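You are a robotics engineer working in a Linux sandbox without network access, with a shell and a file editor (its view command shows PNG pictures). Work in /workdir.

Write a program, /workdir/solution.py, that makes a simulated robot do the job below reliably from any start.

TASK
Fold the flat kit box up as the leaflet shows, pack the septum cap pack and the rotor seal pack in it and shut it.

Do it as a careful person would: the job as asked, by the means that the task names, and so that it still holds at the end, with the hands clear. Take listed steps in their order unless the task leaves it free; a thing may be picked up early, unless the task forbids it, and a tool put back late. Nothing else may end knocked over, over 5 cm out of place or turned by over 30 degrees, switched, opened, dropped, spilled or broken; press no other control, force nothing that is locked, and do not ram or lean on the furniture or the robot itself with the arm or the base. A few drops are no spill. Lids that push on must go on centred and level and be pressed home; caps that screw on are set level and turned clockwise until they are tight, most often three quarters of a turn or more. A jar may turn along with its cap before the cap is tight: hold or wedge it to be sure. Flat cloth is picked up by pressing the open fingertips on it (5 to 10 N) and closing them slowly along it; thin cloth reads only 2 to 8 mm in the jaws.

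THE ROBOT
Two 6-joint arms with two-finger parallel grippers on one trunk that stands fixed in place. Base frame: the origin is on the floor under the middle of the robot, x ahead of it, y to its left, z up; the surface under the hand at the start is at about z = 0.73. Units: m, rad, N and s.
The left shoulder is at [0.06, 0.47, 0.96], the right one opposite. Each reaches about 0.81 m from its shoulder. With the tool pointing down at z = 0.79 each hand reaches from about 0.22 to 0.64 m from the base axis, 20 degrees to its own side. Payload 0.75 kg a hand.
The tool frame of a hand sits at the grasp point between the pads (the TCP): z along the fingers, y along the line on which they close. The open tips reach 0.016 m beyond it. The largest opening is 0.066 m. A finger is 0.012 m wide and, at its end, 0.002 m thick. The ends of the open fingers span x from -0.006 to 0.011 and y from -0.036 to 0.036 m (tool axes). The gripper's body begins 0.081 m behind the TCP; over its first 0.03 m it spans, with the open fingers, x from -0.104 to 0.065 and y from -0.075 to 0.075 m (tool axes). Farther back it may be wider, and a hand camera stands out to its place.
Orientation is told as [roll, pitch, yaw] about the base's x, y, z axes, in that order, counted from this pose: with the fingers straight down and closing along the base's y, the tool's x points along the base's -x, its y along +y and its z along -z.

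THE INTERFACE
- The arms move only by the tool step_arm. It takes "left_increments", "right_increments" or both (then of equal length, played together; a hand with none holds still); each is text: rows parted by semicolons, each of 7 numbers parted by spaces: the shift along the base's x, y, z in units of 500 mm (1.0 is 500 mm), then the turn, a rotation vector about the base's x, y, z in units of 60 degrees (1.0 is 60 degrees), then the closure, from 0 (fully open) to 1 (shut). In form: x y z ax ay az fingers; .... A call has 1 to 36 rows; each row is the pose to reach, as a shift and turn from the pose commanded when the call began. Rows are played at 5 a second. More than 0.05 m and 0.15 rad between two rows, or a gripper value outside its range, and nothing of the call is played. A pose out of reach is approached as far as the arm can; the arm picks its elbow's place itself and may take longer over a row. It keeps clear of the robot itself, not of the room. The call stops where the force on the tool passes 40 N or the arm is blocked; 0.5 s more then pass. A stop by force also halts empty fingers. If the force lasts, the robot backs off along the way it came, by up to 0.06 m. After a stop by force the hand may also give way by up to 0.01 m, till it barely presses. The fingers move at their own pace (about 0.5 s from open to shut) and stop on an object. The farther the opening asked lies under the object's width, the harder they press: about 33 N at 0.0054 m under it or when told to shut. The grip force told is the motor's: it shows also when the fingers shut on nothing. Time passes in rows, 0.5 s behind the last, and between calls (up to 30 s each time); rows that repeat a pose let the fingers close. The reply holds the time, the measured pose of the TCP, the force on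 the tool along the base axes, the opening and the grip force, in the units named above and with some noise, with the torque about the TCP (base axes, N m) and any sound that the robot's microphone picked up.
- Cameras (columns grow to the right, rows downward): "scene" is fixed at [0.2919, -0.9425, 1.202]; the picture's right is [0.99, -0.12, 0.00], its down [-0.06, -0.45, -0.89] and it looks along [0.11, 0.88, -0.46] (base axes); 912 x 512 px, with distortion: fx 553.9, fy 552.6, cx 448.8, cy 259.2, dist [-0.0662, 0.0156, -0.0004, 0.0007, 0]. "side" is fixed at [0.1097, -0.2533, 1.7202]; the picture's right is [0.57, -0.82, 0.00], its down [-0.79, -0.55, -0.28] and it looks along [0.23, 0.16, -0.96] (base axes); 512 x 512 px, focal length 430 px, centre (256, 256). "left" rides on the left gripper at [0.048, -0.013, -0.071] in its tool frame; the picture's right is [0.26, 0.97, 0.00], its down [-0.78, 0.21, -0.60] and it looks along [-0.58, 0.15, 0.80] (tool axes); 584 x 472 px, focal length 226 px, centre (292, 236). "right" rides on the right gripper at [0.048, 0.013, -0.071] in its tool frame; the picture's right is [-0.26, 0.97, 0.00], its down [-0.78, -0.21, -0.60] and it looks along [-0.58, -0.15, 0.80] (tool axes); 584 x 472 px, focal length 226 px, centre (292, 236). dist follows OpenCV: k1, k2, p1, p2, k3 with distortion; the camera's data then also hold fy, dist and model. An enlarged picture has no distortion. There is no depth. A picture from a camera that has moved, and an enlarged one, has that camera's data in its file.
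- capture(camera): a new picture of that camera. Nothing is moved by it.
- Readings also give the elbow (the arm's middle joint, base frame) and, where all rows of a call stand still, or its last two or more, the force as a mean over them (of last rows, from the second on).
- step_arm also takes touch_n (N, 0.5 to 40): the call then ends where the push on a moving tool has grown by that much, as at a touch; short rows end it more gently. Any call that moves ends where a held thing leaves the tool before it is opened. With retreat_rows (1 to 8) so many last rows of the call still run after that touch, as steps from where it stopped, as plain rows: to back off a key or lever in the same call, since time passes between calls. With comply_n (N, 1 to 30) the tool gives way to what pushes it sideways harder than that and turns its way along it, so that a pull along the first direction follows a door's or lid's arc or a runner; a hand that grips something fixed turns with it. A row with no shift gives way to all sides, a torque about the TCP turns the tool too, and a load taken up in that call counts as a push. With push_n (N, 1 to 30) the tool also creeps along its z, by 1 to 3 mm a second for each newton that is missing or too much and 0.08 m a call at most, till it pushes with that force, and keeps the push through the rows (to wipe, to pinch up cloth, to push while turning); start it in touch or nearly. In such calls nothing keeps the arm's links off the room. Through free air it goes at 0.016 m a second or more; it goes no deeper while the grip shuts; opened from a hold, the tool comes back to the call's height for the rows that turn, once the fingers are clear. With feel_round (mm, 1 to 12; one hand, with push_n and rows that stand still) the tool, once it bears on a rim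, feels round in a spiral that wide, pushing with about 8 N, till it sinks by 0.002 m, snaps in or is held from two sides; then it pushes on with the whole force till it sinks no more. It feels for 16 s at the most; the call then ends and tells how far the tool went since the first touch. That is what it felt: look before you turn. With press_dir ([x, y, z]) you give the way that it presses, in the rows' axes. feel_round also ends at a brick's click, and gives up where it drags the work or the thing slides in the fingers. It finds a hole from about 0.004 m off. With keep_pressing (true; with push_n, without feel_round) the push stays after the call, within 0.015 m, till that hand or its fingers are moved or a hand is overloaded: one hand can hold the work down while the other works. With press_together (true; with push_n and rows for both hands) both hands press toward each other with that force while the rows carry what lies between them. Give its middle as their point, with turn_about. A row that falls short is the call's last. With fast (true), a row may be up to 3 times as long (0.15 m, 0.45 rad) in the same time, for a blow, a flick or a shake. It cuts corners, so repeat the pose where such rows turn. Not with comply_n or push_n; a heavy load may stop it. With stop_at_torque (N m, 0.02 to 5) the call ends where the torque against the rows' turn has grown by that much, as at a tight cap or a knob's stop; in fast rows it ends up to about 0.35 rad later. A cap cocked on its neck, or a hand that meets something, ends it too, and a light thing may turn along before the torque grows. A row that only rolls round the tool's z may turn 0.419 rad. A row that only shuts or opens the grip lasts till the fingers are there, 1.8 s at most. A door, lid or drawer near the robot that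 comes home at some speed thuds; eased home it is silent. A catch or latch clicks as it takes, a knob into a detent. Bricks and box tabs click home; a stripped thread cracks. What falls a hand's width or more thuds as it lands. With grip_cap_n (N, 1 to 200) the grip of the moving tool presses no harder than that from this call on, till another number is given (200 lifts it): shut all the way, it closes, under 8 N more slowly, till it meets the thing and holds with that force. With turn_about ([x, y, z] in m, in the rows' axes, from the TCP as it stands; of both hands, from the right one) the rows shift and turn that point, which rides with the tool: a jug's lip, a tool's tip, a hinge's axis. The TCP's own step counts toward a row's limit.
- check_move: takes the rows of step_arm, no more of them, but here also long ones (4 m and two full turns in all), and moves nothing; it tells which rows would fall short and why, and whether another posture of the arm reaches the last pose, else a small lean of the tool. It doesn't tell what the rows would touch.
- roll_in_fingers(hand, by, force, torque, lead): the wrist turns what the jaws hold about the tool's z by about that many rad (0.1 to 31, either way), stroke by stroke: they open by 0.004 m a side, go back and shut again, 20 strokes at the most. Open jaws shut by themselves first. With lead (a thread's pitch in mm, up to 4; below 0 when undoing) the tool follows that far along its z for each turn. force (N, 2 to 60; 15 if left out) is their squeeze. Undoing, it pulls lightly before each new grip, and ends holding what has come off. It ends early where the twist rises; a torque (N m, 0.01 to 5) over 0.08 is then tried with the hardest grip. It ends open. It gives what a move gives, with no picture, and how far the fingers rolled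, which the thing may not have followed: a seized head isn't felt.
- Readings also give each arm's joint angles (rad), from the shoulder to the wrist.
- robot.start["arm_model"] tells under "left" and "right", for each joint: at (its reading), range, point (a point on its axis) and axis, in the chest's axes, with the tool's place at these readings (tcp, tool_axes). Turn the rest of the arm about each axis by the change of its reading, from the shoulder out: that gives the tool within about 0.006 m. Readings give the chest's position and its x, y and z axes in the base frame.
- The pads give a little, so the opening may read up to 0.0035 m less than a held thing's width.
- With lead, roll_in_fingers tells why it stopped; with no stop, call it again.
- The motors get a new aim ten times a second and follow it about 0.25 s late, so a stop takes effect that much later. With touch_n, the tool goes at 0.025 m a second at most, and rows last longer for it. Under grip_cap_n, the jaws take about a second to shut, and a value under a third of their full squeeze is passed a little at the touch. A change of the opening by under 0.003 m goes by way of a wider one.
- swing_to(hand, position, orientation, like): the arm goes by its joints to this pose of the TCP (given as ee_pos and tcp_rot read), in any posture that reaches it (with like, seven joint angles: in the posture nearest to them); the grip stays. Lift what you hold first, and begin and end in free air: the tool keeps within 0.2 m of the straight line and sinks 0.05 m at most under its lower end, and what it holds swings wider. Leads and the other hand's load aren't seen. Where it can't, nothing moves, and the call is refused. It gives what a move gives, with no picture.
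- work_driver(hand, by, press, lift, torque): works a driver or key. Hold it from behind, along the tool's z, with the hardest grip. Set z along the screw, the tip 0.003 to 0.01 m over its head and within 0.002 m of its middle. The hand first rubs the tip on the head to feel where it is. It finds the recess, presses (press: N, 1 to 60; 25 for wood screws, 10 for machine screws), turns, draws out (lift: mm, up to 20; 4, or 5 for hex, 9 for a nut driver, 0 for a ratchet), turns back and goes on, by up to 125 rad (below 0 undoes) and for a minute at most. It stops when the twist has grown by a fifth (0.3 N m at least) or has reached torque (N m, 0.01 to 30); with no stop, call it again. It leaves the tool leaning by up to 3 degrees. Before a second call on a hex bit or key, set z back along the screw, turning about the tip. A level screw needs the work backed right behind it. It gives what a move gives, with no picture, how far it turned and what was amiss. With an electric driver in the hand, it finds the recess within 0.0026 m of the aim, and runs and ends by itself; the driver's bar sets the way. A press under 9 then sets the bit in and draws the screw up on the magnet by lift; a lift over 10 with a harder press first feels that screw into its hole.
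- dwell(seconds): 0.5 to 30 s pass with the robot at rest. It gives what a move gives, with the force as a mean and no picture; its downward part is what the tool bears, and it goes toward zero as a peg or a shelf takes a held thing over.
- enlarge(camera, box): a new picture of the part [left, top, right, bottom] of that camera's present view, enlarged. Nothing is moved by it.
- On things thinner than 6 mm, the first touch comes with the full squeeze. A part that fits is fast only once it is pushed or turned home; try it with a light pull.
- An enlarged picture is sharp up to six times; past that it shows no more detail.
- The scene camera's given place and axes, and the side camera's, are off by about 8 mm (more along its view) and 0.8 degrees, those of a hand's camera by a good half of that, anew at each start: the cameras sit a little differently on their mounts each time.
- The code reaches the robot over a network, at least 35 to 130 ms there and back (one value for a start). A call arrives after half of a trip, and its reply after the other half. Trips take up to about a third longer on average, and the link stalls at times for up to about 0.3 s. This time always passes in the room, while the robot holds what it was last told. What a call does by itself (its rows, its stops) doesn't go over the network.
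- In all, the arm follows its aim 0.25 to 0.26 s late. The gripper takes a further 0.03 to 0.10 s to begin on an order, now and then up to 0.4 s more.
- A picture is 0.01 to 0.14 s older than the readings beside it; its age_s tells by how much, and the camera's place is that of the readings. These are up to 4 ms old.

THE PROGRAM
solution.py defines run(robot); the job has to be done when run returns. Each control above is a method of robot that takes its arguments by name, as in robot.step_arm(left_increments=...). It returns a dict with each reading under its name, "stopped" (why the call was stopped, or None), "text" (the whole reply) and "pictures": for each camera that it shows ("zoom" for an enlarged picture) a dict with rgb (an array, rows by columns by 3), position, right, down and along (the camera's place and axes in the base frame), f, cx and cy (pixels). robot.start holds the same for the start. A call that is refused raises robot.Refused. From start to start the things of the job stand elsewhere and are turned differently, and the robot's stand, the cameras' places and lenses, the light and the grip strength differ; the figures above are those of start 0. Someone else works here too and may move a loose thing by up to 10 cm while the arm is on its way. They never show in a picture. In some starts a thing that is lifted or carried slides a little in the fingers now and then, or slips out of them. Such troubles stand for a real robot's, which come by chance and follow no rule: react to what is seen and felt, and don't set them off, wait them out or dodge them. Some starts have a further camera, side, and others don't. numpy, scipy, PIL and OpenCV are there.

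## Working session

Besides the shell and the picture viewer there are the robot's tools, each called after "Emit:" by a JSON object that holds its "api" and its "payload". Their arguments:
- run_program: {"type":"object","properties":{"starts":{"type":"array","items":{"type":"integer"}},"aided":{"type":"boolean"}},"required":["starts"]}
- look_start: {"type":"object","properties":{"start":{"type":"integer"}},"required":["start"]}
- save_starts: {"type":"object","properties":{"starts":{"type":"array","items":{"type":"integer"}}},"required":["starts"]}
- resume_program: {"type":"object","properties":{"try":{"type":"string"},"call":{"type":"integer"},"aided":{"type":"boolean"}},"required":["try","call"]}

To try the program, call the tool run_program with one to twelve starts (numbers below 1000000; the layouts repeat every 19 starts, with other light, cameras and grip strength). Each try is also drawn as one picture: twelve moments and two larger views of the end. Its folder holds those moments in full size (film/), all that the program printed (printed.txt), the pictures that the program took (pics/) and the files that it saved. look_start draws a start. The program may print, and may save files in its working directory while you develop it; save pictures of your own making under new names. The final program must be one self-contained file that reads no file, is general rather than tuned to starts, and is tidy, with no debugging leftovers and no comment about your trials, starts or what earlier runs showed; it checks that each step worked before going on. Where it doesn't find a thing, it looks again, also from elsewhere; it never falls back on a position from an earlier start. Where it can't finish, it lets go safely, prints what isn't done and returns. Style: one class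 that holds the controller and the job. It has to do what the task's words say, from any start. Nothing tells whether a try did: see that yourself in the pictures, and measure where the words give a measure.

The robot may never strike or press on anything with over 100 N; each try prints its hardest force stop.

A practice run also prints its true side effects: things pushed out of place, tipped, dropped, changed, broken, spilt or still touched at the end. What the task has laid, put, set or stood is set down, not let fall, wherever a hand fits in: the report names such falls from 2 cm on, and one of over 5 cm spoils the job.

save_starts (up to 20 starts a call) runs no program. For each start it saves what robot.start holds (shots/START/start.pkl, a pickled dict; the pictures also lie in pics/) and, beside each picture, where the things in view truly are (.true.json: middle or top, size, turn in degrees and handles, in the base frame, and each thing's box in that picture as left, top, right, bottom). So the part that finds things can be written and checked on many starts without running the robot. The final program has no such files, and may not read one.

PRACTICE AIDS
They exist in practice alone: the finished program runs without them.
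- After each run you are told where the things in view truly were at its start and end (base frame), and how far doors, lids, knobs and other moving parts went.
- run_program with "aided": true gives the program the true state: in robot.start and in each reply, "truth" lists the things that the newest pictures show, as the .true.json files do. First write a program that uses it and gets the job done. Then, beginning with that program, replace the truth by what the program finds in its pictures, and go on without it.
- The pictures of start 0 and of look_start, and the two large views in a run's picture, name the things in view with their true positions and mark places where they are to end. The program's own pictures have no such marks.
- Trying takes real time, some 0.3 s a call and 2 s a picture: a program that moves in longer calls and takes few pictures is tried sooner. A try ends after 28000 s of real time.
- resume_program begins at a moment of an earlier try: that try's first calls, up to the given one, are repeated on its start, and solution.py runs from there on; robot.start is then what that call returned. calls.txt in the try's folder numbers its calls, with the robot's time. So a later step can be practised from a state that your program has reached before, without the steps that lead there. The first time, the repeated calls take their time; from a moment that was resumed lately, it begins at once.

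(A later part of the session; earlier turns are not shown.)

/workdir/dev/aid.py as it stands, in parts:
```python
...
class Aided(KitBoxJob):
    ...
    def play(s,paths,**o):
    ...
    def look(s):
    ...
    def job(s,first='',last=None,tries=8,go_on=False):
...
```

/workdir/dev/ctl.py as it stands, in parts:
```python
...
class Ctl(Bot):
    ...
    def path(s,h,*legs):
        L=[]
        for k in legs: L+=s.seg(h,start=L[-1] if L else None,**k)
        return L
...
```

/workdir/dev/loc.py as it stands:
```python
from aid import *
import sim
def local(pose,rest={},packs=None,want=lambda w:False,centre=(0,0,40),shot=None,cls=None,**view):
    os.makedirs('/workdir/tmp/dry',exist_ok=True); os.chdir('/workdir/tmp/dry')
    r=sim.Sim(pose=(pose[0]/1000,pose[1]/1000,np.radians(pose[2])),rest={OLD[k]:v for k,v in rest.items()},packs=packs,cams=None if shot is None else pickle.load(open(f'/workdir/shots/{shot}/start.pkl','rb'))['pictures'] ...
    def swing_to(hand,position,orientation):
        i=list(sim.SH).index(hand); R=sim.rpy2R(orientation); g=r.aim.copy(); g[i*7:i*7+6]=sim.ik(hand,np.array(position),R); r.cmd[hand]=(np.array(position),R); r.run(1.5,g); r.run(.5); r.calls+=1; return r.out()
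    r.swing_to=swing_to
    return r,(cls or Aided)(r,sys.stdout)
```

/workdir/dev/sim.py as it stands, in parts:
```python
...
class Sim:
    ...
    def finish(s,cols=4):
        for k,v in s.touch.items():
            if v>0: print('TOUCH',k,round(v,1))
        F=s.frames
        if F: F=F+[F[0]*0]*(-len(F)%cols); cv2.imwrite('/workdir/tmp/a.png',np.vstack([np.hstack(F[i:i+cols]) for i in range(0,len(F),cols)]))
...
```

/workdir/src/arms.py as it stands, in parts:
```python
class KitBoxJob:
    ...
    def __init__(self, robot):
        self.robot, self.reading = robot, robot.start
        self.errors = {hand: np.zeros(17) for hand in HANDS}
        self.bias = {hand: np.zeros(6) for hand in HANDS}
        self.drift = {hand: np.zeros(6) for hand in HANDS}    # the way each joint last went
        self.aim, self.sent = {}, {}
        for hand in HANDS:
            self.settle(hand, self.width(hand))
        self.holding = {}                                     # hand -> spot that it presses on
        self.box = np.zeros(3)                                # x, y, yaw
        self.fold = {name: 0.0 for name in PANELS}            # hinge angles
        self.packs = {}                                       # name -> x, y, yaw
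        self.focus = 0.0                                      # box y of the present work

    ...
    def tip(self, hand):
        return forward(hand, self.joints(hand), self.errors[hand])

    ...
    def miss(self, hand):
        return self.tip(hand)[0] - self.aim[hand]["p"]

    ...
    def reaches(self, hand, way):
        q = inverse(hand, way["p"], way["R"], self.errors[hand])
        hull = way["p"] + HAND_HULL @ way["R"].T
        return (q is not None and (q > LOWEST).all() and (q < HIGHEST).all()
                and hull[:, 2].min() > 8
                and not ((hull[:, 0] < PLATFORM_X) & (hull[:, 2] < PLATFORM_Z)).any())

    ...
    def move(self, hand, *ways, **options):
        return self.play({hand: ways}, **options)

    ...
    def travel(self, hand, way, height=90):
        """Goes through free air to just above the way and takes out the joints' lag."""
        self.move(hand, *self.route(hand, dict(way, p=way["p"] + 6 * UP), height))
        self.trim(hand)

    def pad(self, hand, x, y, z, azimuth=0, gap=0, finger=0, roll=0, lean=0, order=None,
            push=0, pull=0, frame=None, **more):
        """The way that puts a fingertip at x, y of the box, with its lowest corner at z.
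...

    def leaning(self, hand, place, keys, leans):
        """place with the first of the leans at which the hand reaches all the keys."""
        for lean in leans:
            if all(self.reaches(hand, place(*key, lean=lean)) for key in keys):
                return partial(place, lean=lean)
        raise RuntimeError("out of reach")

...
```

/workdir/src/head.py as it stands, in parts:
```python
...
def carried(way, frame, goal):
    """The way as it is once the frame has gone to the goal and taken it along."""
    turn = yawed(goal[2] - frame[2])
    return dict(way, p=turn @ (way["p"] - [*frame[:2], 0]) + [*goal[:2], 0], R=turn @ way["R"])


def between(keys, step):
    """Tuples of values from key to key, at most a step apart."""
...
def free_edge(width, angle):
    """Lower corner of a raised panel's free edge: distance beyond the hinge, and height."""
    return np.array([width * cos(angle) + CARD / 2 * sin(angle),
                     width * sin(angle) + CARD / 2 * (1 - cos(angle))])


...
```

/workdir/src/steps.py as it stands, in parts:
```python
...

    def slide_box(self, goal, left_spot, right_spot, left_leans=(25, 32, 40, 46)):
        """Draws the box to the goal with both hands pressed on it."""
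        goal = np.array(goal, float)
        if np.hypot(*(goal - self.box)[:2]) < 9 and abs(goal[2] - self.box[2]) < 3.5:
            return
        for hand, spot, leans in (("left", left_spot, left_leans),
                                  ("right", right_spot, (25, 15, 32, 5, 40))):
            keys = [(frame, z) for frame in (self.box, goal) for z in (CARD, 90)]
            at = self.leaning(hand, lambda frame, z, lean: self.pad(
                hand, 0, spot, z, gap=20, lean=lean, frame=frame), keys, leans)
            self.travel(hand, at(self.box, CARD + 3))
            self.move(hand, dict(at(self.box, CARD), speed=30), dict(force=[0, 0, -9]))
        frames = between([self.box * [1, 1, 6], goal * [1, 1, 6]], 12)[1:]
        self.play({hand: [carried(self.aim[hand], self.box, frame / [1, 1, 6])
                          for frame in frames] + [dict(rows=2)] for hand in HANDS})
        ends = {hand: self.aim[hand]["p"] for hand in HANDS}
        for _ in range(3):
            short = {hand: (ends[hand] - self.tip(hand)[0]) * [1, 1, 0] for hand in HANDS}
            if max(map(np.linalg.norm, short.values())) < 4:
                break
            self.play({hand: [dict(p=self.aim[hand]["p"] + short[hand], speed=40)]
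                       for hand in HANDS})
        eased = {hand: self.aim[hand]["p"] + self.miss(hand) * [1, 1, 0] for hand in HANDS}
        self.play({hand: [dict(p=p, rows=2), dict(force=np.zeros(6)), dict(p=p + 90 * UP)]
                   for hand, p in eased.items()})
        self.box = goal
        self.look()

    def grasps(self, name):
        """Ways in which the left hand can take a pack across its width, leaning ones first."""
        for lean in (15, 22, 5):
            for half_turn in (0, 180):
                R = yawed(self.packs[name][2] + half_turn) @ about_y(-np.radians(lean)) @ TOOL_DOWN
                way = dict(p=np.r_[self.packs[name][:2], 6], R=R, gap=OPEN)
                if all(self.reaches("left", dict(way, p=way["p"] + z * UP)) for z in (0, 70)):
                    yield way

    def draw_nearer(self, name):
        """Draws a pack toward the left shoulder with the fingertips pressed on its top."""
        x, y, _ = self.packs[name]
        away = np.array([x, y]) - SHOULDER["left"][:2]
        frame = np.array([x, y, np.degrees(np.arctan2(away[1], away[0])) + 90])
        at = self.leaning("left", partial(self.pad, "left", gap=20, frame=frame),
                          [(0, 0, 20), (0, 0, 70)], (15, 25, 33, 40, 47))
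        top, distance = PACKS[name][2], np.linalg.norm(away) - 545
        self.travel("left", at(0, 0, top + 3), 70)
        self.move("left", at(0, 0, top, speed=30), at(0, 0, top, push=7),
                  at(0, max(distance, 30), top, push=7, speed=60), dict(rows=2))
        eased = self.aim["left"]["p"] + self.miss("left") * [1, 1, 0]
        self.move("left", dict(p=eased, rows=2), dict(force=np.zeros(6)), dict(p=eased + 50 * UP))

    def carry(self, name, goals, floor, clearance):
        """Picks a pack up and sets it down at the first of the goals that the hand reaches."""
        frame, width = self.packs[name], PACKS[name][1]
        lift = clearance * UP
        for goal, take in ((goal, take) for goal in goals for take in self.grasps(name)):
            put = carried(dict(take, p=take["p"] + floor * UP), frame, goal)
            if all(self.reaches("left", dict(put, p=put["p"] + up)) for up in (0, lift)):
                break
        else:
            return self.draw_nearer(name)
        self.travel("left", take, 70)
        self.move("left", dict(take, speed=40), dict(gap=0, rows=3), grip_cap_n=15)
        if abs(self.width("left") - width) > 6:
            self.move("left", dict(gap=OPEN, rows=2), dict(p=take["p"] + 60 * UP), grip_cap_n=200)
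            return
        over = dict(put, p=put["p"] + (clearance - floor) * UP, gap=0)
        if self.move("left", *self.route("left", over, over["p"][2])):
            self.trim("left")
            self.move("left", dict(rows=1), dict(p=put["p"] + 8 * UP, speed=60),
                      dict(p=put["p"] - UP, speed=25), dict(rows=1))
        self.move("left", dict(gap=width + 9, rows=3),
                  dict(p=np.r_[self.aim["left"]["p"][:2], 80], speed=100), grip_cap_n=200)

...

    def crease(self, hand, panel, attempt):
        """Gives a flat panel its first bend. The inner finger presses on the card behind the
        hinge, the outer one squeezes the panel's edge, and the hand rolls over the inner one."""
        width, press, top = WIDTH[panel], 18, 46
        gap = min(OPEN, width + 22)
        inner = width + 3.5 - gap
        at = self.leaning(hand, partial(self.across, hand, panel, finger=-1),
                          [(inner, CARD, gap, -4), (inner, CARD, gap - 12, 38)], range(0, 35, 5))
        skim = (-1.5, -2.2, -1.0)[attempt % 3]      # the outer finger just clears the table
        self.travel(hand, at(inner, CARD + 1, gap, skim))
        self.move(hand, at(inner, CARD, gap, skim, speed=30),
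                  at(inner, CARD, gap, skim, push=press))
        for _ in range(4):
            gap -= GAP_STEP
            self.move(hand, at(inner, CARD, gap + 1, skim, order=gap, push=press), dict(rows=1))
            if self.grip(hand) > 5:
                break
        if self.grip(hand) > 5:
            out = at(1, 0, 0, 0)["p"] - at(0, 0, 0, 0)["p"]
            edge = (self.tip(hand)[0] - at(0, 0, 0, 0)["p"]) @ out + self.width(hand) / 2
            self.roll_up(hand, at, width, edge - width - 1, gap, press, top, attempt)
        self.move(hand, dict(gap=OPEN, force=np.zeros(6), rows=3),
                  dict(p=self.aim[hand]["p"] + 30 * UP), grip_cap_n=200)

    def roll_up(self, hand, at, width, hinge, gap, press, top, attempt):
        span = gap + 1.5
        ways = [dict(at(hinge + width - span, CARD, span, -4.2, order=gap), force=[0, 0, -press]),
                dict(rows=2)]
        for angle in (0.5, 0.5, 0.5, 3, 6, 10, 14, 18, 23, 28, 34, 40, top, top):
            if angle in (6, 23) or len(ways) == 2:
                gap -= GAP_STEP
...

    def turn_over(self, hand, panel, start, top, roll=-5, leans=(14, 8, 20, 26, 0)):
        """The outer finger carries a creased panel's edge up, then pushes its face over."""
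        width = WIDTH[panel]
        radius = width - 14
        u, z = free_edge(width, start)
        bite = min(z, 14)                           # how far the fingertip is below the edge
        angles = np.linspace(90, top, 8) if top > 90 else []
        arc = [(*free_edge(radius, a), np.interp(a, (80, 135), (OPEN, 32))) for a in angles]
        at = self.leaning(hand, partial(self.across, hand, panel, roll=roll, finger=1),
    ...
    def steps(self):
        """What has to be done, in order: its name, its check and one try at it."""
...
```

```bash
cd /workdir; python - <<'E'
s=open('src/steps.py').read()
a=s.index('    def slide_box('); b=s.index('    def grasps(')
s=s[:a]+'''    def slide_box(self, goal, left_y, right_y, left_leans=(25, 32, 40, 46)):
        """Draws the box to the goal with both hands pressed on it."""
        goal = np.array(goal, float)
        if np.hypot(*(goal - self.box)[:2]) < 13 and abs(goal[2] - self.box[2]) < 4.5:
            return
        starts = {}
        for hand, y, leans in (("left", left_y, left_leans), ("right", right_y, (25, 15, 32, 5))):
            options = (
                [self.pad(hand, x, y * part, z, gap=20, lean=lean, frame=frame)
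                 for frame in (self.box, goal) for z in (CARD, 90)]
                for part in (1, 0.7, 0.4) for x in (0, 30, -30, 55, -55) for lean in leans)
            starts[hand] = self.reachable(hand, options)[0]
        for hand, way in starts.items():
            self.travel(hand, dict(way, p=way["p"] + 3 * UP))
            self.move(hand, dict(way, speed=30), dict(force=-7 * UP))
        frames = between([self.box * [1, 1, 6], goal * [1, 1, 6]], 12)[1:]
        self.drag({hand: [carried(self.aim[hand], self.box, frame / [1, 1, 6]) for frame in frames]
                   for hand in HANDS})
        self.box = goal
        self.look()

    def drag(self, paths):
        """Plays ways under pressure, pulls on until friction gives way, and lifts off."""
        self.play({hand: ways + [dict(rows=2)] for hand, ways in paths.items()})
        ends = {hand: self.aim[hand]["p"] for hand in paths}
        for _ in range(6):
            short = {hand: (ends[hand] - self.tip(hand)[0]) * [1, 1, 0] for hand in paths}
            pulls = {hand: [dict(p=self.aim[hand]["p"] + d * (1 + 4 / np.linalg.norm(d)), speed=60)]
                     for hand, d in short.items() if np.linalg.norm(d) > 5}
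            if not pulls:
                break
            self.play(pulls)
        eased = {hand: self.aim[hand]["p"] + self.miss(hand) * [1, 1, 0] for hand in paths}
        self.play({hand: [dict(p=p, rows=2), dict(force=np.zeros(6)), dict(p=p + 70 * UP)]
                   for hand, p in eased.items()})

'''+s[b:]
a=s.index('        self.move("left", at(0, 0, top, speed=30), at(0, 0, top, push=7),'); b=s.index('    def carry(')
s=s[:a]+'''        self.move("left", at(0, 0, top, speed=30), at(0, 0, top, push=7))
        self.drag({"left": [at(0, max(distance, 30), top, push=7, speed=60)]})

'''+s[b:]
a=s.index('    def crease('); b=s.index('    def turn_over(')
s=s[:a]+'''    def crease(self, hand, panel, attempt):
        """Gives a flat panel its first bend. The inner finger presses on the card behind the
        hinge, the outer one squeezes the panel's edge, and the hand rolls over the inner one."""
        width, press = WIDTH[panel], 16
        gap = min(OPEN, width + 22)
        inner = width + 4 - gap
        at = self.leaning(hand, partial(self.across, hand, panel, finger=-1),
                          [(inner, CARD, gap, -4), (inner, CARD, gap - 12, 38)], range(0, 35, 5))
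        skim = self.skim.get(panel, -2.3)           # the outer finger just touches the table
        self.travel(hand, at(inner, CARD + 1, gap, skim))
        self.move(hand, at(inner, CARD, gap, skim, speed=30),
                  at(inner, CARD, gap, skim, push=press))
        self.move(hand, at(inner, CARD, gap - 4, skim, order=0, push=press), dict(rows=3),
                  grip_cap_n=10)
        behind = self.width(hand) - width
        if behind > -2:
            out = at(1, 0, 0, 0)["p"] - at(0, 0, 0, 0)["p"]
            inner = (self.tip(hand)[0] - at(0, 0, 0, 0)["p"]) @ out - self.width(hand) / 2 - 1
            ways = []
            for angle in (2, 5, 9, 13, 18, 23, 28, 34, 40, 46, 46):
                u, z = free_edge(width, angle) + [behind, -CARD]
                roll = np.degrees(np.arctan2(z, u))
                ways.append(at(inner, CARD + 1.5 * sin(roll), np.hypot(u, z), roll, order=0,
                               push=press))
            self.move(hand, *ways)
        self.skim[panel] = skim + (0.6 if behind < 3 else -0.5)
        self.move(hand, dict(gap=OPEN, force=np.zeros(6), rows=3),
                  dict(p=self.aim[hand]["p"] + 30 * UP), grip_cap_n=200)

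'''+s[b:]
open('src/steps.py','w').write(s)
s=open('src/arms.py').read()
s=s.replace('''    def leaning(self''','''    def reachable(self, hand, options):
        """The first of the lists of ways that the hand reaches throughout."""
        for ways in options:
            if all(self.reaches(hand, way) for way in ways):
                return ways
        raise RuntimeError("out of reach")

    def leaning(self''')
s=s.replace('''        self.focus = 0.0 ''','''        self.skim = {}                                        # panel -> roll for the next crease
        self.focus = 0.0 ''')
open('src/arms.py','w').write(s)
E
cd dev; cat > t5.py <<'E'
from loc import *
r,s=local((314,-146,-27),packs=((.47,.18,1.57),(.58,.18,0)))
s.job(last='near side',tries=3); r.finish()
E
time python t5.py; cut -c1-200 ../tmp/dry/trace.txt | grep -E 'drag|crease' | head -20
cat > ../solution.py <<'E'
import sys
sys.path.insert(0,'/workdir/dev')
from aid import *
def run(robot): Aided(robot).job(tries=7,go_on=False)
E
```

```text
4 t=9 survey:  [ 314. -146.  -27.]
13 t=24 fold the far side up:  [358. -74.  -2.]
21 t=38 fold the far side up: fs=12 [345. -76.  -2.]
31 t=59 fold the far side up: fs=74 [345. -77.  -2.]
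40 t=75 fold the near side up:  [399. -70.  -4.]
48 t=88 fold the near side up: ns=13 [407. -71.  -4.]
56 t=106 fold the near side up: ns=69 [409. -71.  -4.]
9 slide_box/drag l at[-62 211  6] e[-1 -1 0] dR[0.1 -0.1 -0.1] F5 w20.0/20.0 g0 r at[128 -40  4] e[-2 -7 0] dR[-1.3 1. -0.5] F15 w19.4/20.0 g2 box[4 81 0] 
10 slide_box/drag r at[131 -29  4] e[ 0 -12  0] dR[-1.9 1.3 -1. ] F17 w19.1/20.0 g3 box[6 84 0] 
11 slide_box/drag l at[-62 212 76] e[0 0 1] dR[-0. -0.2 0. ] F0 w20.0/20.0 g0 r at[131 -41 74] e[-1 -1 -3] dR[-0.2 0.1 0. ] F0 w20.0/20.0 g0 box[6 84 0] 
15 crease/travel r at[100 -32  9] e[-1 -1 -3] dR[-0.2 0.3 -0. ] F0 w66.0/66.0 g0 box[0 0 0] 
16 fold_side/crease r at[100 -32  2] e[0 0 0] dR[-0.  0.1 0. ] F25 w66.1/66.0 g0 box[0 0 0] 
17 fold_side/crease r at[98 -32  2] e[1 0 0] dR[0.3 -0.2 -0. ] F13 w60.6/0.0 g10 box[1 0 0] 
18 fold_side/crease r at[92 -32 20] e[3 -3 -3] dR[0.2 0.3 -0.3] F10 w43.5/0.0 g10 box[-7 -2 0] fs=36
19 fold_side/crease r at[92 -32 50] e[-2 0 0] dR[-0.  0.  0.3] F0 w66.0/66.0 g0 box[-12 -3  0] fs=12
36 slide_box/drag l at[63 149  6] e[-11 -4  0] dR[0.2 1.1 -1.3] F10 w19.5/20.0 g2 r at[ 49 -160  6] e[-5 -1 0] dR[0.2 1.1 0.3] F14 w19.3/20.0 g2 box[45 7 0] 
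37 slide_box/drag l at[77 155  6] e[-15 -8  0] dR[0.2 1.1 -1.8] F11 w19.4/20.0 g2 r at[ 59 -159  6] e[-5 0 0] dR[0.2 1. 0.5] F13 w19.4/20.0 g2 box[54 9 0] 
38 slide_box/drag l at[63 147 76] e[0 0 0] dR[-0.1 -0.1 0. ] F0 w20.0/20.0 g0 r at[ 53 -159  76] e[-1 0 -2] dR[-0.1 0.2 -0. ] F0 w20.0/20.0 g0 box[54 9 0] 
42 crease/travel r at[-100 -32  9] e[0 0 -1] dR[-0.1 0.1 0. ] F0 w66.0/66.0 g0 box[0 0 0] 
43 fold_side/crease r at[-100 -32  2] e[0 0 0] dR[-0.1 0. -0.1] F19 w66.0/66.0 g0 box[0 0 0] 
44 fold_side/crease r at[-98 -32  2] e[-1 0 0] dR[-0.1 -0.1 -0. ] F20 w60.1/0.0 g10 box[0 0 0] 
45 fold_side/crease r at[-91 -32 20] e[-5 0 -3] dR[-0.5 0.5 0.5] F16 w44.3/0.0 g10 box[5 0 0] ns=37
46 fold_side/crease r at[-91 -32 50] e[2 0 1] dR[0.3 -0.1 -0.3] F0 w66.0/66.0 g0 box[7 0 0] ns=13
real	0m22.290s
user	0m22.227s
sys	0m0.104s
```

Emit:
{"api": "run_program", "payload": {"starts": [4,7,16], "aided": true}}

```text
start 4: the program ran to its end; ended at 552 s after 309 calls; force stops 1, the hardest at 40 N; side effects: kit box back is still touched; picture: runs/050_start4/film.png
truly, at the start (base frame, m): flat kit box middle [0.373, -0.091, 0.731], turned -164.0 degrees; septum cap pack middle [0.349, 0.176, 0.742], turned -64.0 degrees; flat kit box inside top [0.374, -0.093, 0.733], turned -164.0 degrees; rotor seal pack middle [0.469, 0.15, 0.741], turned 113.0 degrees; flat kit box right side middle [0.272, -0.121, 0.731], turned to -0.0 degrees (shut 90.0, open 0.0); flat kit box front wall middle [0.346, 0.001, 0.731], turned to -0.0 degrees (shut 90.0, open 0.0); flat kit box back wall middle [0.4, -0.183, 0.731], turned to -0.0 degrees (shut 90.0, open 0.0); flat kit box right front ear middle [0.245, -0.027, 0.731], turned to -0.0 degrees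 (shut 90.0, open 0.0); flat kit box right back ear middle [0.298, -0.212, 0.731], turned to 0.0 degrees (shut 90.0, open 0.0); flat kit box wall top middle [0.339, 0.027, 0.731], turned to -0.0 degrees (shut 90.0, open 0.0); flat kit box left side middle [0.475, -0.062, 0.731], turned to -0.0 degrees (shut 90.0, open 0.0); flat kit box inner wall middle [0.331, 0.053, 0.731], turned to 0.0 degrees (shut 90.0, open 0.0); flat kit box left front ear middle [0.447, 0.032, 0.731], turned to -0.0 degrees (shut 90.0, open 0.0); flat kit box left back ear middle [0.501, -0.153, 0.731], turned to 0.0 degrees (shut 90.0, open 0.0); flat kit box lid middle [0.425, -0.27, 0.731], turned to 0.0 degrees (shut 90.0, open 0.0); flat kit box right lid wing middle [0.335, -0.3, 0.731], turned to 0.0 degrees (shut 90.0, open 0.0)
truly, at the end (base frame, m): flat kit box middle [0.344, -0.04, 0.731], turned 176.0 degrees; septum cap pack middle [0.577, 0.178, 0.742], turned 0.0 degrees; flat kit box inside top [0.344, -0.041, 0.733], turned 176.0 degrees; rotor seal pack middle [0.469, 0.182, 0.741], turned -35.0 degrees; flat kit box back wall middle [0.339, -0.135, 0.731], turned to -0.0 degrees (shut 90.0, open 0.0); flat kit box left back ear middle [0.404, -0.117, 0.763], turned to 78.6 degrees (shut 90.0, open 0.0); flat kit box right back ear middle [0.277, -0.109, 0.762], turned to 78.8 degrees (shut 90.0, open 0.0); flat kit box lid middle [0.333, -0.225, 0.732], turned to 0.5 degrees (shut 90.0, open 0.0); flat kit box left lid wing middle [0.428, -0.234, 0.732], turned to 0.4 degrees (shut 90.0, open 0.0); flat kit box right lid wing middle [0.238, -0.222, 0.732], turned to 0.4 degrees (shut 90.0, open 0.0); flat kit box inner wall middle [0.354, 0.109, 0.74], turned to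 15.9 degrees (shut 90.0, open 0.0); flat kit box left side middle [0.433, -0.045, 0.754], turned to 71.5 degrees (shut 90.0, open 0.0); flat kit box right side middle [0.256, -0.034, 0.755], turned to 73.9 degrees (shut 90.0, open 0.0); flat kit box wall top middle [0.352, 0.083, 0.732], turned to 2.3 degrees (shut 90.0, open 0.0); flat kit box lid flap middle [0.327, -0.311, 0.733], turned to 0.4 degrees (shut 90.0, open 0.0); flat kit box front wall middle [0.35, 0.056, 0.732], turned to 0.6 degrees (shut 90.0, open 0.0)
truly, parts that move: flat kit box right side turns from 90 (shut) to 0 (open) degrees: -0 at the start, -0 to 136 on the way, 73.9 at the end; flat kit box front wall turns from 90 (shut) to 0 (open) degrees: -0 at the start, -0.2 to 5.7 on the way, 0.6 at the end; flat kit box back wall turns from 90 (shut) to 0 (open) degrees: -0 at the start, -0.7 to 0.6 on the way, -0 at the end; flat kit box right front ear turns from 90 (shut) to 0 (open) degrees: -0 at the start, -3.1 to 151.8 on the way, 79.2 at the end; flat kit box right back ear turns from 90 (shut) to 0 (open) degrees: 0 at the start, -3 to 150.3 on the way, 78.8 at the end; flat kit box wall top turns from 90 (shut) to 0 (open) degrees: -0 at the start, -0.3 to 14.5 on the way, 2.3 at the end; flat kit box left side turns from 90 (shut) to 0 (open) degrees: -0 at the start, -0 to 135.7 on the way, 71.5 at the end; flat kit box inner wall turns from 90 (shut) to 0 (open) degrees: 0 at the start, -0.4 to 38.5 on the way, 15.9 at the end

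start 7: the program ran to its end; ended at 521 s after 287 calls; force stops 1, the hardest at 40 N; side effects: kit box back is still touched; picture: runs/050_start7/film.png
truly, at the start (base frame, m): flat kit box middle [0.314, -0.146, 0.731], turned 153.0 degrees; septum cap pack middle [0.339, 0.104, 0.742], turned 122.0 degrees; flat kit box inside top [0.313, -0.147, 0.733], turned 153.0 degrees; rotor seal pack middle [0.528, 0.025, 0.741], turned 5.0 degrees; flat kit box left back ear middle [0.365, -0.278, 0.731], turned to 0.0 degrees (shut 90.0, open 0.0); flat kit box left side middle [0.408, -0.194, 0.731], turned to -0.0 degrees (shut 90.0, open 0.0); flat kit box inner wall middle [0.382, -0.012, 0.731], turned to -0.0 degrees (shut 90.0, open 0.0); flat kit box right front ear middle [0.264, -0.011, 0.731], turned to -0.0 degrees (shut 90.0, open 0.0); flat kit box wall top middle [0.37, -0.036, 0.731], turned to -0.0 degrees (shut 90.0, open 0.0); flat kit box back wall middle [0.271, -0.231, 0.731], turned to -0.0 degrees (shut 90.0, open 0.0); flat kit box front wall middle [0.357, -0.06, 0.731], turned to -0.0 degrees (shut 90.0, open 0.0); flat kit box left lid wing middle [0.313, -0.358, 0.731], turned to 0.0 degrees (shut 90.0, open 0.0); flat kit box left front ear middle [0.452, -0.107, 0.731], turned to -0.0 degrees (shut 90.0, open 0.0); flat kit box lid middle [0.23, -0.312, 0.731], turned to -0.0 degrees (shut 90.0, open 0.0); flat kit box right side middle [0.22, -0.098, 0.731], turned to -0.0 degrees (shut 90.0, open 0.0); flat kit box right back ear middle [0.177, -0.183, 0.731], turned to 0.0 degrees (shut 90.0, open 0.0)
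truly, at the end (base frame, m): flat kit box middle [0.349, -0.042, 0.731], turned 177.0 degrees; septum cap pack middle [0.473, 0.177, 0.742], turned 90.0 degrees; flat kit box inside top [0.349, -0.044, 0.733], turned 177.0 degrees; rotor seal pack middle [0.582, 0.18, 0.741], turned 0.0 degrees; flat kit box back wall middle [0.344, -0.138, 0.731], turned to -0.1 degrees (shut 90.0, open 0.0); flat kit box left back ear middle [0.408, -0.119, 0.762], turned to 78.8 degrees (shut 90.0, open 0.0); flat kit box right back ear middle [0.28, -0.112, 0.763], turned to 79.3 degrees (shut 90.0, open 0.0); flat kit box lid middle [0.339, -0.228, 0.732], turned to 0.5 degrees (shut 90.0, open 0.0); flat kit box left lid wing middle [0.434, -0.236, 0.732], turned to 0.3 degrees (shut 90.0, open 0.0); flat kit box right lid wing middle [0.244, -0.226, 0.732], turned to 0.4 degrees (shut 90.0, open 0.0); flat kit box inner wall middle [0.358, 0.107, 0.74], turned to 12.3 degrees (shut 90.0, open 0.0); flat kit box left side middle [0.437, -0.047, 0.755], turned to 74.7 degrees (shut 90.0, open 0.0); flat kit box right side middle [0.259, -0.037, 0.754], turned to 69.1 degrees (shut 90.0, open 0.0); flat kit box wall top middle [0.356, 0.081, 0.732], turned to 5.5 degrees (shut 90.0, open 0.0); flat kit box lid flap middle [0.334, -0.314, 0.733], turned to 0.4 degrees (shut 90.0, open 0.0); flat kit box front wall middle [0.355, 0.054, 0.732], turned to 0.7 degrees (shut 90.0, open 0.0)
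truly, parts that move: flat kit box left back ear turns from 90 (shut) to 0 (open) degrees: 0 at the start, -7 to 150.3 on the way, 78.8 at the end; flat kit box left side turns from 90 (shut) to 0 (open) degrees: -0 at the start, -0 to 138.4 on the way, 74.7 at the end; flat kit box inner wall turns from 90 (shut) to 0 (open) degrees: -0 at the start, -0 to 28.4 on the way, 12.3 at the end; flat kit box right front ear turns from 90 (shut) to 0 (open) degrees: -0 at the start, -1.7 to 151.6 on the way, 79.1 at the end; flat kit box wall top turns from 90 (shut) to 0 (open) degrees: -0 at the start, -0.2 to 17 on the way, 5.5 at the end; flat kit box back wall turns from 90 (shut) to 0 (open) degrees: -0 at the start, -0.3 to 1 on the way, -0.1 at the end; flat kit box front wall turns from 90 (shut) to 0 (open) degrees: -0 at the start, -0.2 to 6.2 on the way, 0.7 at the end; flat kit box left lid wing turns from 90 (shut) to 0 (open) degrees: 0 at the start, 0 to 0.4 on the way, 0.3 at the end

start 16: the program ran to its end; ended at 660 s after 370 calls; force stops 2, the hardest at 40 N; side effects: kit box back is still touched; picture: runs/050_start16/film.png
truly, at the start (base frame, m): flat kit box middle [0.486, -0.168, 0.731], turned -177.0 degrees; septum cap pack middle [0.399, 0.053, 0.742], turned -108.0 degrees; flat kit box inside top [0.486, -0.169, 0.733], turned -177.0 degrees; rotor seal pack middle [0.312, 0.101, 0.741], turned -106.0 degrees; flat kit box right side middle [0.38, -0.173, 0.731], turned to -0.0 degrees (shut 90.0, open 0.0); flat kit box right back ear middle [0.386, -0.268, 0.731], turned to 0.0 degrees (shut 90.0, open 0.0); flat kit box back wall middle [0.491, -0.263, 0.731], turned to -0.0 degrees (shut 90.0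, open 0.0); flat kit box right lid wing middle [0.401, -0.362, 0.731], turned to 0.0 degrees (shut 90.0, open 0.0); flat kit box right front ear middle [0.375, -0.076, 0.731], turned to -0.0 degrees (shut 90.0, open 0.0); flat kit box lid middle [0.496, -0.354, 0.731], turned to 0.0 degrees (shut 90.0, open 0.0); flat kit box front wall middle [0.481, -0.072, 0.731], turned to -0.0 degrees (shut 90.0, open 0.0); flat kit box left side middle [0.591, -0.162, 0.731], turned to -0.0 degrees (shut 90.0, open 0.0); flat kit box left back ear middle [0.596, -0.257, 0.731], turned to 0.0 degrees (shut 90.0, open 0.0); flat kit box wall top middle [0.479, -0.045, 0.731], turned to -0.0 degrees (shut 90.0, open 0.0); flat kit box inner wall middle [0.478, -0.018, 0.731], turned to 0.0 degrees (shut 90.0, open 0.0); flat kit box left lid wing middle [0.591, -0.351, 0.731], turned to 0.0 degrees (shut 90.0, open 0.0)
truly, at the end (base frame, m): flat kit box middle [0.35, -0.039, 0.731], turned 176.0 degrees; septum cap pack middle [0.468, 0.182, 0.742], turned -35.0 degrees; flat kit box inside top [0.35, -0.04, 0.733], turned 176.0 degrees; rotor seal pack middle [0.569, 0.178, 0.741], turned 1.0 degrees; flat kit box back wall middle [0.344, -0.134, 0.731], turned to -0.1 degrees (shut 90.0, open 0.0); flat kit box left back ear middle [0.411, -0.115, 0.764], turned to 80.1 degrees (shut 90.0, open 0.0); flat kit box right back ear middle [0.283, -0.108, 0.762], turned to 79.1 degrees (shut 90.0, open 0.0); flat kit box lid middle [0.338, -0.224, 0.732], turned to 0.7 degrees (shut 90.0, open 0.0); flat kit box left lid wing middle [0.433, -0.233, 0.732], turned to 0.3 degrees (shut 90.0, open 0.0); flat kit box right lid wing middle [0.243, -0.221, 0.732], turned to 0.2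 degrees (shut 90.0, open 0.0); flat kit box inner wall middle [0.36, 0.11, 0.739], turned to 11.3 degrees (shut 90.0, open 0.0); flat kit box left side middle [0.441, -0.044, 0.754], turned to 67.7 degrees (shut 90.0, open 0.0); flat kit box right side middle [0.262, -0.033, 0.755], turned to 74.3 degrees (shut 90.0, open 0.0); flat kit box wall top middle [0.358, 0.084, 0.732], turned to 4.5 degrees (shut 90.0, open 0.0); flat kit box lid flap middle [0.333, -0.31, 0.733], turned to 0.4 degrees (shut 90.0, open 0.0); flat kit box front wall middle [0.356, 0.057, 0.732], turned to 0.4 degrees (shut 90.0, open 0.0)
truly, parts that move: flat kit box right side turns from 90 (shut) to 0 (open) degrees: -0 at the start, -0 to 136.3 on the way, 74.3 at the end; flat kit box right back ear turns from 90 (shut) to 0 (open) degrees: 0 at the start, -3.5 to 150.4 on the way, 79.1 at the end; flat kit box back wall turns from 90 (shut) to 0 (open) degrees: -0 at the start, -0.7 to 0.5 on the way, -0.1 at the end; flat kit box right lid wing turns from 90 (shut) to 0 (open) degrees: 0 at the start, 0 to 0.3 on the way, 0.2 at the end; flat kit box right front ear turns from 90 (shut) to 0 (open) degrees: -0 at the start, -3.5 to 151.8 on the way, 79.4 at the end; flat kit box lid turns from 90 (shut) to 0 (open) degrees: 0 at the start, -0.2 to 0.8 on the way, 0.7 at the end; flat kit box front wall turns from 90 (shut) to 0 (open) degrees: -0 at the start, -0.1 to 8.8 on the way, 0.4 at the end; flat kit box left side turns from 90 (shut) to 0 (open) degrees: -0 at the start, -0 to 133.5 on the way, 67.7 at the end
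```

```bash
cd /workdir; for s in 4 7 16; do echo == $s; tail -n +4 runs/050_start$s/log.txt | cut -c1-150; done
```

```text
== 4
51 t=92 move the septum cap pack out of the way:  [373. -91.  16.]
61 t=116 move the rotor seal pack out of the way:  [373. -91.  16.]
78 t=137 fold the far side up:  [373. -70.   7.]
89 t=153 fold the far side up: fs=14 [370. -71.   6.]
101 t=168 fold the far side up:  [363. -71.   4.]
113 t=190 fold the far side up: fs=71 [363. -73.   4.]
125 t=206 fold the near side up:  [395. -69.  -3.]
136 t=221 fold the near side up: ns=18 [396. -69.  -3.]
148 t=240 fold the near side up: ns=74 [397. -69.  -2.]
160 t=256 fold the far back ear in:  [360. -45.  -6.]
173 t=286 fold the far back ear in: fbe=79 [361. -45.  -6.]
185 t=302 fold the near back ear in:  [344. -41.  -4.]
199 t=339 fold the near back ear in: nbe=79 [344. -41.  -4.]
212 t=370 fold the far front ear in: ffe=79 [344. -41.  -4.]
224 t=401 fold the near front ear in: nfe=80 [345. -41.  -4.]
234 t=420 roll the front wall over and lock it:  [345. -41.  -4.]
   TEXT 239 stopped in row 2 (left hand): the force on the tool passed its limit at 40 N (the readings are from after the stop); the commanded pose is
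   FAIL RuntimeError: stopped in row 2 (left hand): the force on the tool passed its limit at 40 N (the read ['fold_front', 'crease', 'move', 'play', 
252 t=448 roll the front wall over and lock it: top=2 in=10 [345. -41.  -4.]
263 t=470 roll the front wall over and lock it: in=16 [346. -41.  -4.]
271 t=485 roll the front wall over and lock it:  [346. -41.  -5.]
283 t=501 roll the front wall over and lock it:  [343. -39.  -3.]
293 t=521 roll the front wall over and lock it:  [344. -39.  -3.]
301 t=536 roll the front wall over and lock it:  [344. -39.  -3.]
309 t=551 roll the front wall over and lock it:  [344. -40.  -4.]
NOT DONE roll the front wall over and lock it
== 7
51 t=93 move the septum cap pack out of the way:  [ 314. -146.  -27.]
60 t=106 move the rotor seal pack out of the way:  [ 314. -146.  -27.]
70 t=126 move the rotor seal pack out of the way:  [ 314. -146.  -27.]
82 t=142 fold the far side up:  [357. -75.  -1.]
93 t=158 fold the far side up: fs=17 [351. -78.  -2.]
106 t=180 fold the far side up: fs=74 [351. -79.  -2.]
119 t=197 fold the near side up:  [393. -70.  -4.]
   TEXT 125 stopped in row 2 (right hand): the force on the tool passed its limit at 40 N (the readings are from after the stop); the commanded pose i
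   FAIL RuntimeError: stopped in row 2 (right hand): the force on the tool passed its limit at 40 N (the rea ['fold_side', 'crease', 'move', 'play', '
138 t=223 fold the near side up: ns=18 [396. -69.  -5.]
148 t=241 fold the near side up: ns=69 [397. -71.  -4.]
160 t=257 fold the far back ear in:  [364. -46.  -6.]
173 t=287 fold the far back ear in: fbe=79 [365. -46.  -6.]
185 t=303 fold the near back ear in:  [347. -41.  -3.]
199 t=339 fold the near back ear in: nbe=80 [347. -41.  -2.]
212 t=371 fold the far front ear in: ffe=80 [348. -41.  -3.]
224 t=402 fold the near front ear in: nfe=79 [348. -41.  -3.]
234 t=420 roll the front wall over and lock it: top=3 in=8 [348. -41.  -3.]
243 t=437 roll the front wall over and lock it: in=10 [348. -41.  -3.]
252 t=454 roll the front wall over and lock it:  [349. -42.  -3.]
261 t=471 roll the front wall over and lock it: top=5 [349. -42.  -3.]
270 t=488 roll the front wall over and lock it:  [349. -42.  -3.]
279 t=505 roll the front wall over and lock it:  [349. -42.  -3.]
287 t=520 roll the front wall over and lock it: in=12 [349. -42.  -3.]
NOT DONE roll the front wall over and lock it
== 16
51 t=93 move the septum cap pack out of the way:  [ 486. -168.    3.]
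61 t=114 move the rotor seal pack out of the way:  [ 486. -168.    3.]
73 t=130 fold the far side up:  [404. -91.   6.]
84 t=147 fold the far side up:  [398. -96.   5.]
96 t=163 fold the far side up:  [366. -74.   3.]
107 t=180 fold the far side up: fs=4 [361. -78.   1.]
118 t=198 fold the far side up: fs=16 [346. -84.   1.]
131 t=215 fold the far side up:  [353. -72.   1.]
142 t=236 fold the far side up: fs=68 [353. -74.   0.]
   TEXT 147 stopped in row 5 (right hand): the force on the tool passed its limit at 40 N (the readings are from after the stop); the commanded pose i
   FAIL RuntimeError: stopped in row 5 (right hand): the force on the tool passed its limit at 40 N (the rea ['fold_side', 'slide_box', 'drag', 'play'
160 t=264 fold the near side up:  [369. -74.  -1.]
173 t=281 fold the near side up:  [394. -74.  -4.]
   TEXT 179 stopped in row 2 (right hand): the force on the tool passed its limit at 40 N (the readings are from after the stop); the commanded pose i
   FAIL RuntimeError: stopped in row 2 (right hand): the force on the tool passed its limit at 40 N (the rea ['fold_side', 'crease', 'move', 'play', '
192 t=309 fold the near side up: ns=19 [401. -70.  -5.]
204 t=329 fold the near side up: ns=74 [401. -70.  -5.]
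216 t=347 fold the far back ear in:  [368. -49.  -6.]
229 t=378 fold the far back ear in: fbe=80 [369. -50.  -6.]
241 t=395 fold the near back ear in:  [354. -45.  -5.]
255 t=432 fold the near back ear in: nbe=79 [355. -46.  -4.]
267 t=449 fold the far front ear in:  [347. -43.  -4.]
280 t=481 fold the far front ear in: ffe=79 [348. -42.  -4.]
292 t=512 fold the near front ear in: nfe=80 [348. -42.  -4.]
302 t=532 roll the front wall over and lock it: top=2 in=7 [348. -42.  -4.]
311 t=550 roll the front wall over and lock it: top=4 in=10 [349. -42.  -4.]
320 t=567 roll the front wall over and lock it:  [349. -43.  -5.]
332 t=584 roll the front wall over and lock it:  [347. -39.  -3.]
343 t=607 roll the front wall over and lock it:  [349. -39.  -3.]
352 t=625 roll the front wall over and lock it:  [349. -39.  -3.]
361 t=642 roll the front wall over and lock it:  [350. -39.  -4.]
370 t=659 roll the front wall over and lock it:  [350. -39.  -4.]
NOT DONE roll the front wall over and lock it
```

```bash
cd /workdir; sed -n '/^# 224 /,/^# 271 /p' runs/050_start4/trace.txt | cut -c1-170; echo; sed -n '/^# 234 /,/^# 252 /p' runs/050_start7/trace.txt | cut -c1-170
```

```text
# 224 t=401 fold the near front ear in: nfe=80 [345. -41.  -4.]
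225 crease/travel l at[ 0 144  9] e[-2 -2 0] dR[0.3 0.2 0.3] F4 w65.7/66.0 g0 box[0 0 -1] 
226 fold_front/crease l at[ 0 144  2] e[0 -1 0] dR[-0.2 -0.3 -0.6] F20 w65.5/66.0 g0 box[0 0 -1] 
227 fold_front/crease l at[ 0 142  2] e[-2 0 -1] dR[0.2 0.4 0.2] F17 w61.9/0.0 g9 box[0 0 -1] 
228 fold_front/crease l at[ 0 134 20] e[0 -7 -6] dR[-1.5 -0.1 -1.4] F16 w37.2/0.0 g0 box[0 0 -1] 
229 fold_front/crease l at[ 0 134 50] e[-1 -1 -1] dR[0.3 0.4 -0.2] F15 w65.8/66.0 g0 box[0 0 -1] 
230 l at[ 0 205 116] e[0 2 -3] dR[0.3 0. -0.1] F14 w65.8/66.0 g0 box[0 0 -1] 
# 234 t=420 roll the front wall over and lock it:  [345. -41.  -4.]
235 crease/travel l at[ 0 144  9] e[-1 2 0] dR[-0.  0.1 -0.2] F5 w65.8/66.0 g0 box[0 0 -1] 
236 fold_front/crease l at[ 0 144  2] e[-1 3 0] dR[0.4 0.1 -0.1] F27 w65.8/66.0 g0 box[0 0 -1] 
237 fold_front/crease l at[ 0 142  2] e[-1 1 1] dR[0.9 0.4 0. ] F25 w58.0/0.0 g8 box[0 0 -1] 
238 fold_front/crease l at[ 0 136 20] e[-1 0 -1] dR[0.1 -0. -0. ] F36 w54.3/0.0 g8 box[0 0 -1] top=13 in=34
#    TEXT 239 stopped in row 2 (left hand): the force on the tool passed its limit at 40 N (the readings are from after the stop); the commanded pose is now the mea
239 fold_front/crease l at[ 1 139 23] e[0 0 0] dR[0. 0. 0.] F9 w58.8/58.8 g0 box[0 0 0] top=2 in=10
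#    FAIL RuntimeError: stopped in row 2 (left hand): the force on the tool passed its limit at 40 N (the read ['fold_front', 'crease', 'move', 'play', 'play']
248 l at[ 0 205 116] e[1 -1 2] dR[-0.3 -0.4 -0.1] F7 w65.6/66.0 g0 r at[ 0 -115 116] e[0 0 1] dR[0. -0.  0.2] F10 w65.9/66.0 g0 box[0 0 0] 
# 252 t=448 roll the front wall over and lock it: top=2 in=10 [345. -41.  -4.]
253 hold/travel r at[ 0 -100  16] e[2 -2 0] dR[-0.4 -0.2 0.2] F9 w65.9/66.0 g0 box[0 0 0] 
254 fold_front/hold r at[ 0 -100  7] e[2 0 0] dR[-0.4 -0.1 -1.1] F30 w66.0/66.0 g0 box[0 0 -1] 
255 turn_over/travel l at[ 0 144 12] e[-3 1 0] dR[0.1 0.4 -0.6] F5 w65.6/66.0 g0 box[0 0 -1] 
256 fold_front/turn_over l at[ 0 144  3] e[-3 2 0] dR[0.3 0.4 0.9] F17 w66.1/66.0 g1 box[0 0 -1] 
257 fold_front/turn_over l at[ 0 120 33] e[3 1 0] dR[0.1 -0.4 0.8] F11 w66.1/66.0 g2 box[1 0 -1] top=14 in=38
258 fold_front/turn_over l at[ 0 145 73] e[4 -1 0] dR[0.3 -0.2 0.6] F7 w65.7/66.0 g0 box[1 0 -1] top=2 in=16
259 l at[ 0 205 116] e[1 0 -2] dR[0.2 -0.3 0.9] F14 w65.7/66.0 g0 box[1 0 -1] 
# 263 t=470 roll the front wall over and lock it: in=16 [346. -41.  -4.]
264 turn_over/travel l at[ 0 143 13] e[0 0 -2] dR[-0. -0.3 0.3] F5 w65.7/66.0 g0 box[0 0 -1] 
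265 fold_front/turn_over l at[ 0 121 27] e[2 -1 5] dR[-0.1 -0.2 0.5] F10 w65.7/66.0 g1 box[0 0 -1] front=6 top=12 in=34
266 fold_front/turn_over l at[ 0 145 73] e[2 0 2] dR[0.3 0.1 0.2] F7 w65.5/66.0 g0 box[0 0 -1] front=0 top=2 in=16
267 l at[ 0 205 116] e[0 -1 -1] dR[0.2 0.2 -0. ] F14 w65.5/66.0 g0 box[0 0 -1] 
# 271 t=485 roll the front wall over and lock it:  [346. -41.  -5.]

# 234 t=420 roll the front wall over and lock it: top=3 in=8 [348. -41.  -3.]
235 turn_over/travel l at[ 0 145 12] e[0 -1 1] dR[-0.2 -0.2 0.1] F5 w65.8/66.0 g0 box[0 0 -1] 
236 fold_front/turn_over l at[ 0 145  3] e[-2 1 1] dR[0.2 0.2 0.2] F14 w66.0/66.0 g0 box[0 0 -1] 
237 fold_front/turn_over l at[ 0 121 34] e[0 5 -3] dR[0.5 0. 0.6] F9 w66.0/66.0 g0 box[0 0 -1] top=16 in=26
238 fold_front/turn_over l at[ 0 145 73] e[3 2 -1] dR[0.4 -0.1 0.4] F8 w65.9/66.0 g0 box[0 0 -1] top=4 in=10
239 l at[ 0 205 116] e[0 1 -2] dR[0.3 0.1 0.2] F13 w65.9/66.0 g0 box[0 0 -1] 
# 243 t=437 roll the front wall over and lock it: in=10 [348. -41.  -3.]
244 turn_over/travel l at[ 0 144 12] e[1 0 1] dR[-0.1 -0. -0.2] F5 w65.9/66.0 g0 box[0 0 -1] 
245 fold_front/turn_over l at[ 0 144  3] e[-2 2 0] dR[0.4 0.6 0.5] F18 w66.0/66.0 g0 box[0 0 -1] 
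246 fold_front/turn_over l at[ 0 120 30] e[-1 3 -3] dR[0.7 0.2 0.4] F10 w66.0/66.0 g1 box[1 -1 -1] front=5 top=14 in=24
247 fold_front/turn_over l at[ 0 145 73] e[2 1 -3] dR[0.3 0.2 0.7] F7 w65.7/66.0 g0 box[1 -1 -1] front=0 top=4 in=10
248 l at[ 0 205 116] e[-2 1 -4] dR[0.3 0.2 0.5] F13 w65.7/66.0 g0 box[1 -1 -1] 
# 252 t=454 roll the front wall over and lock it:  [349. -42.  -3.]
```

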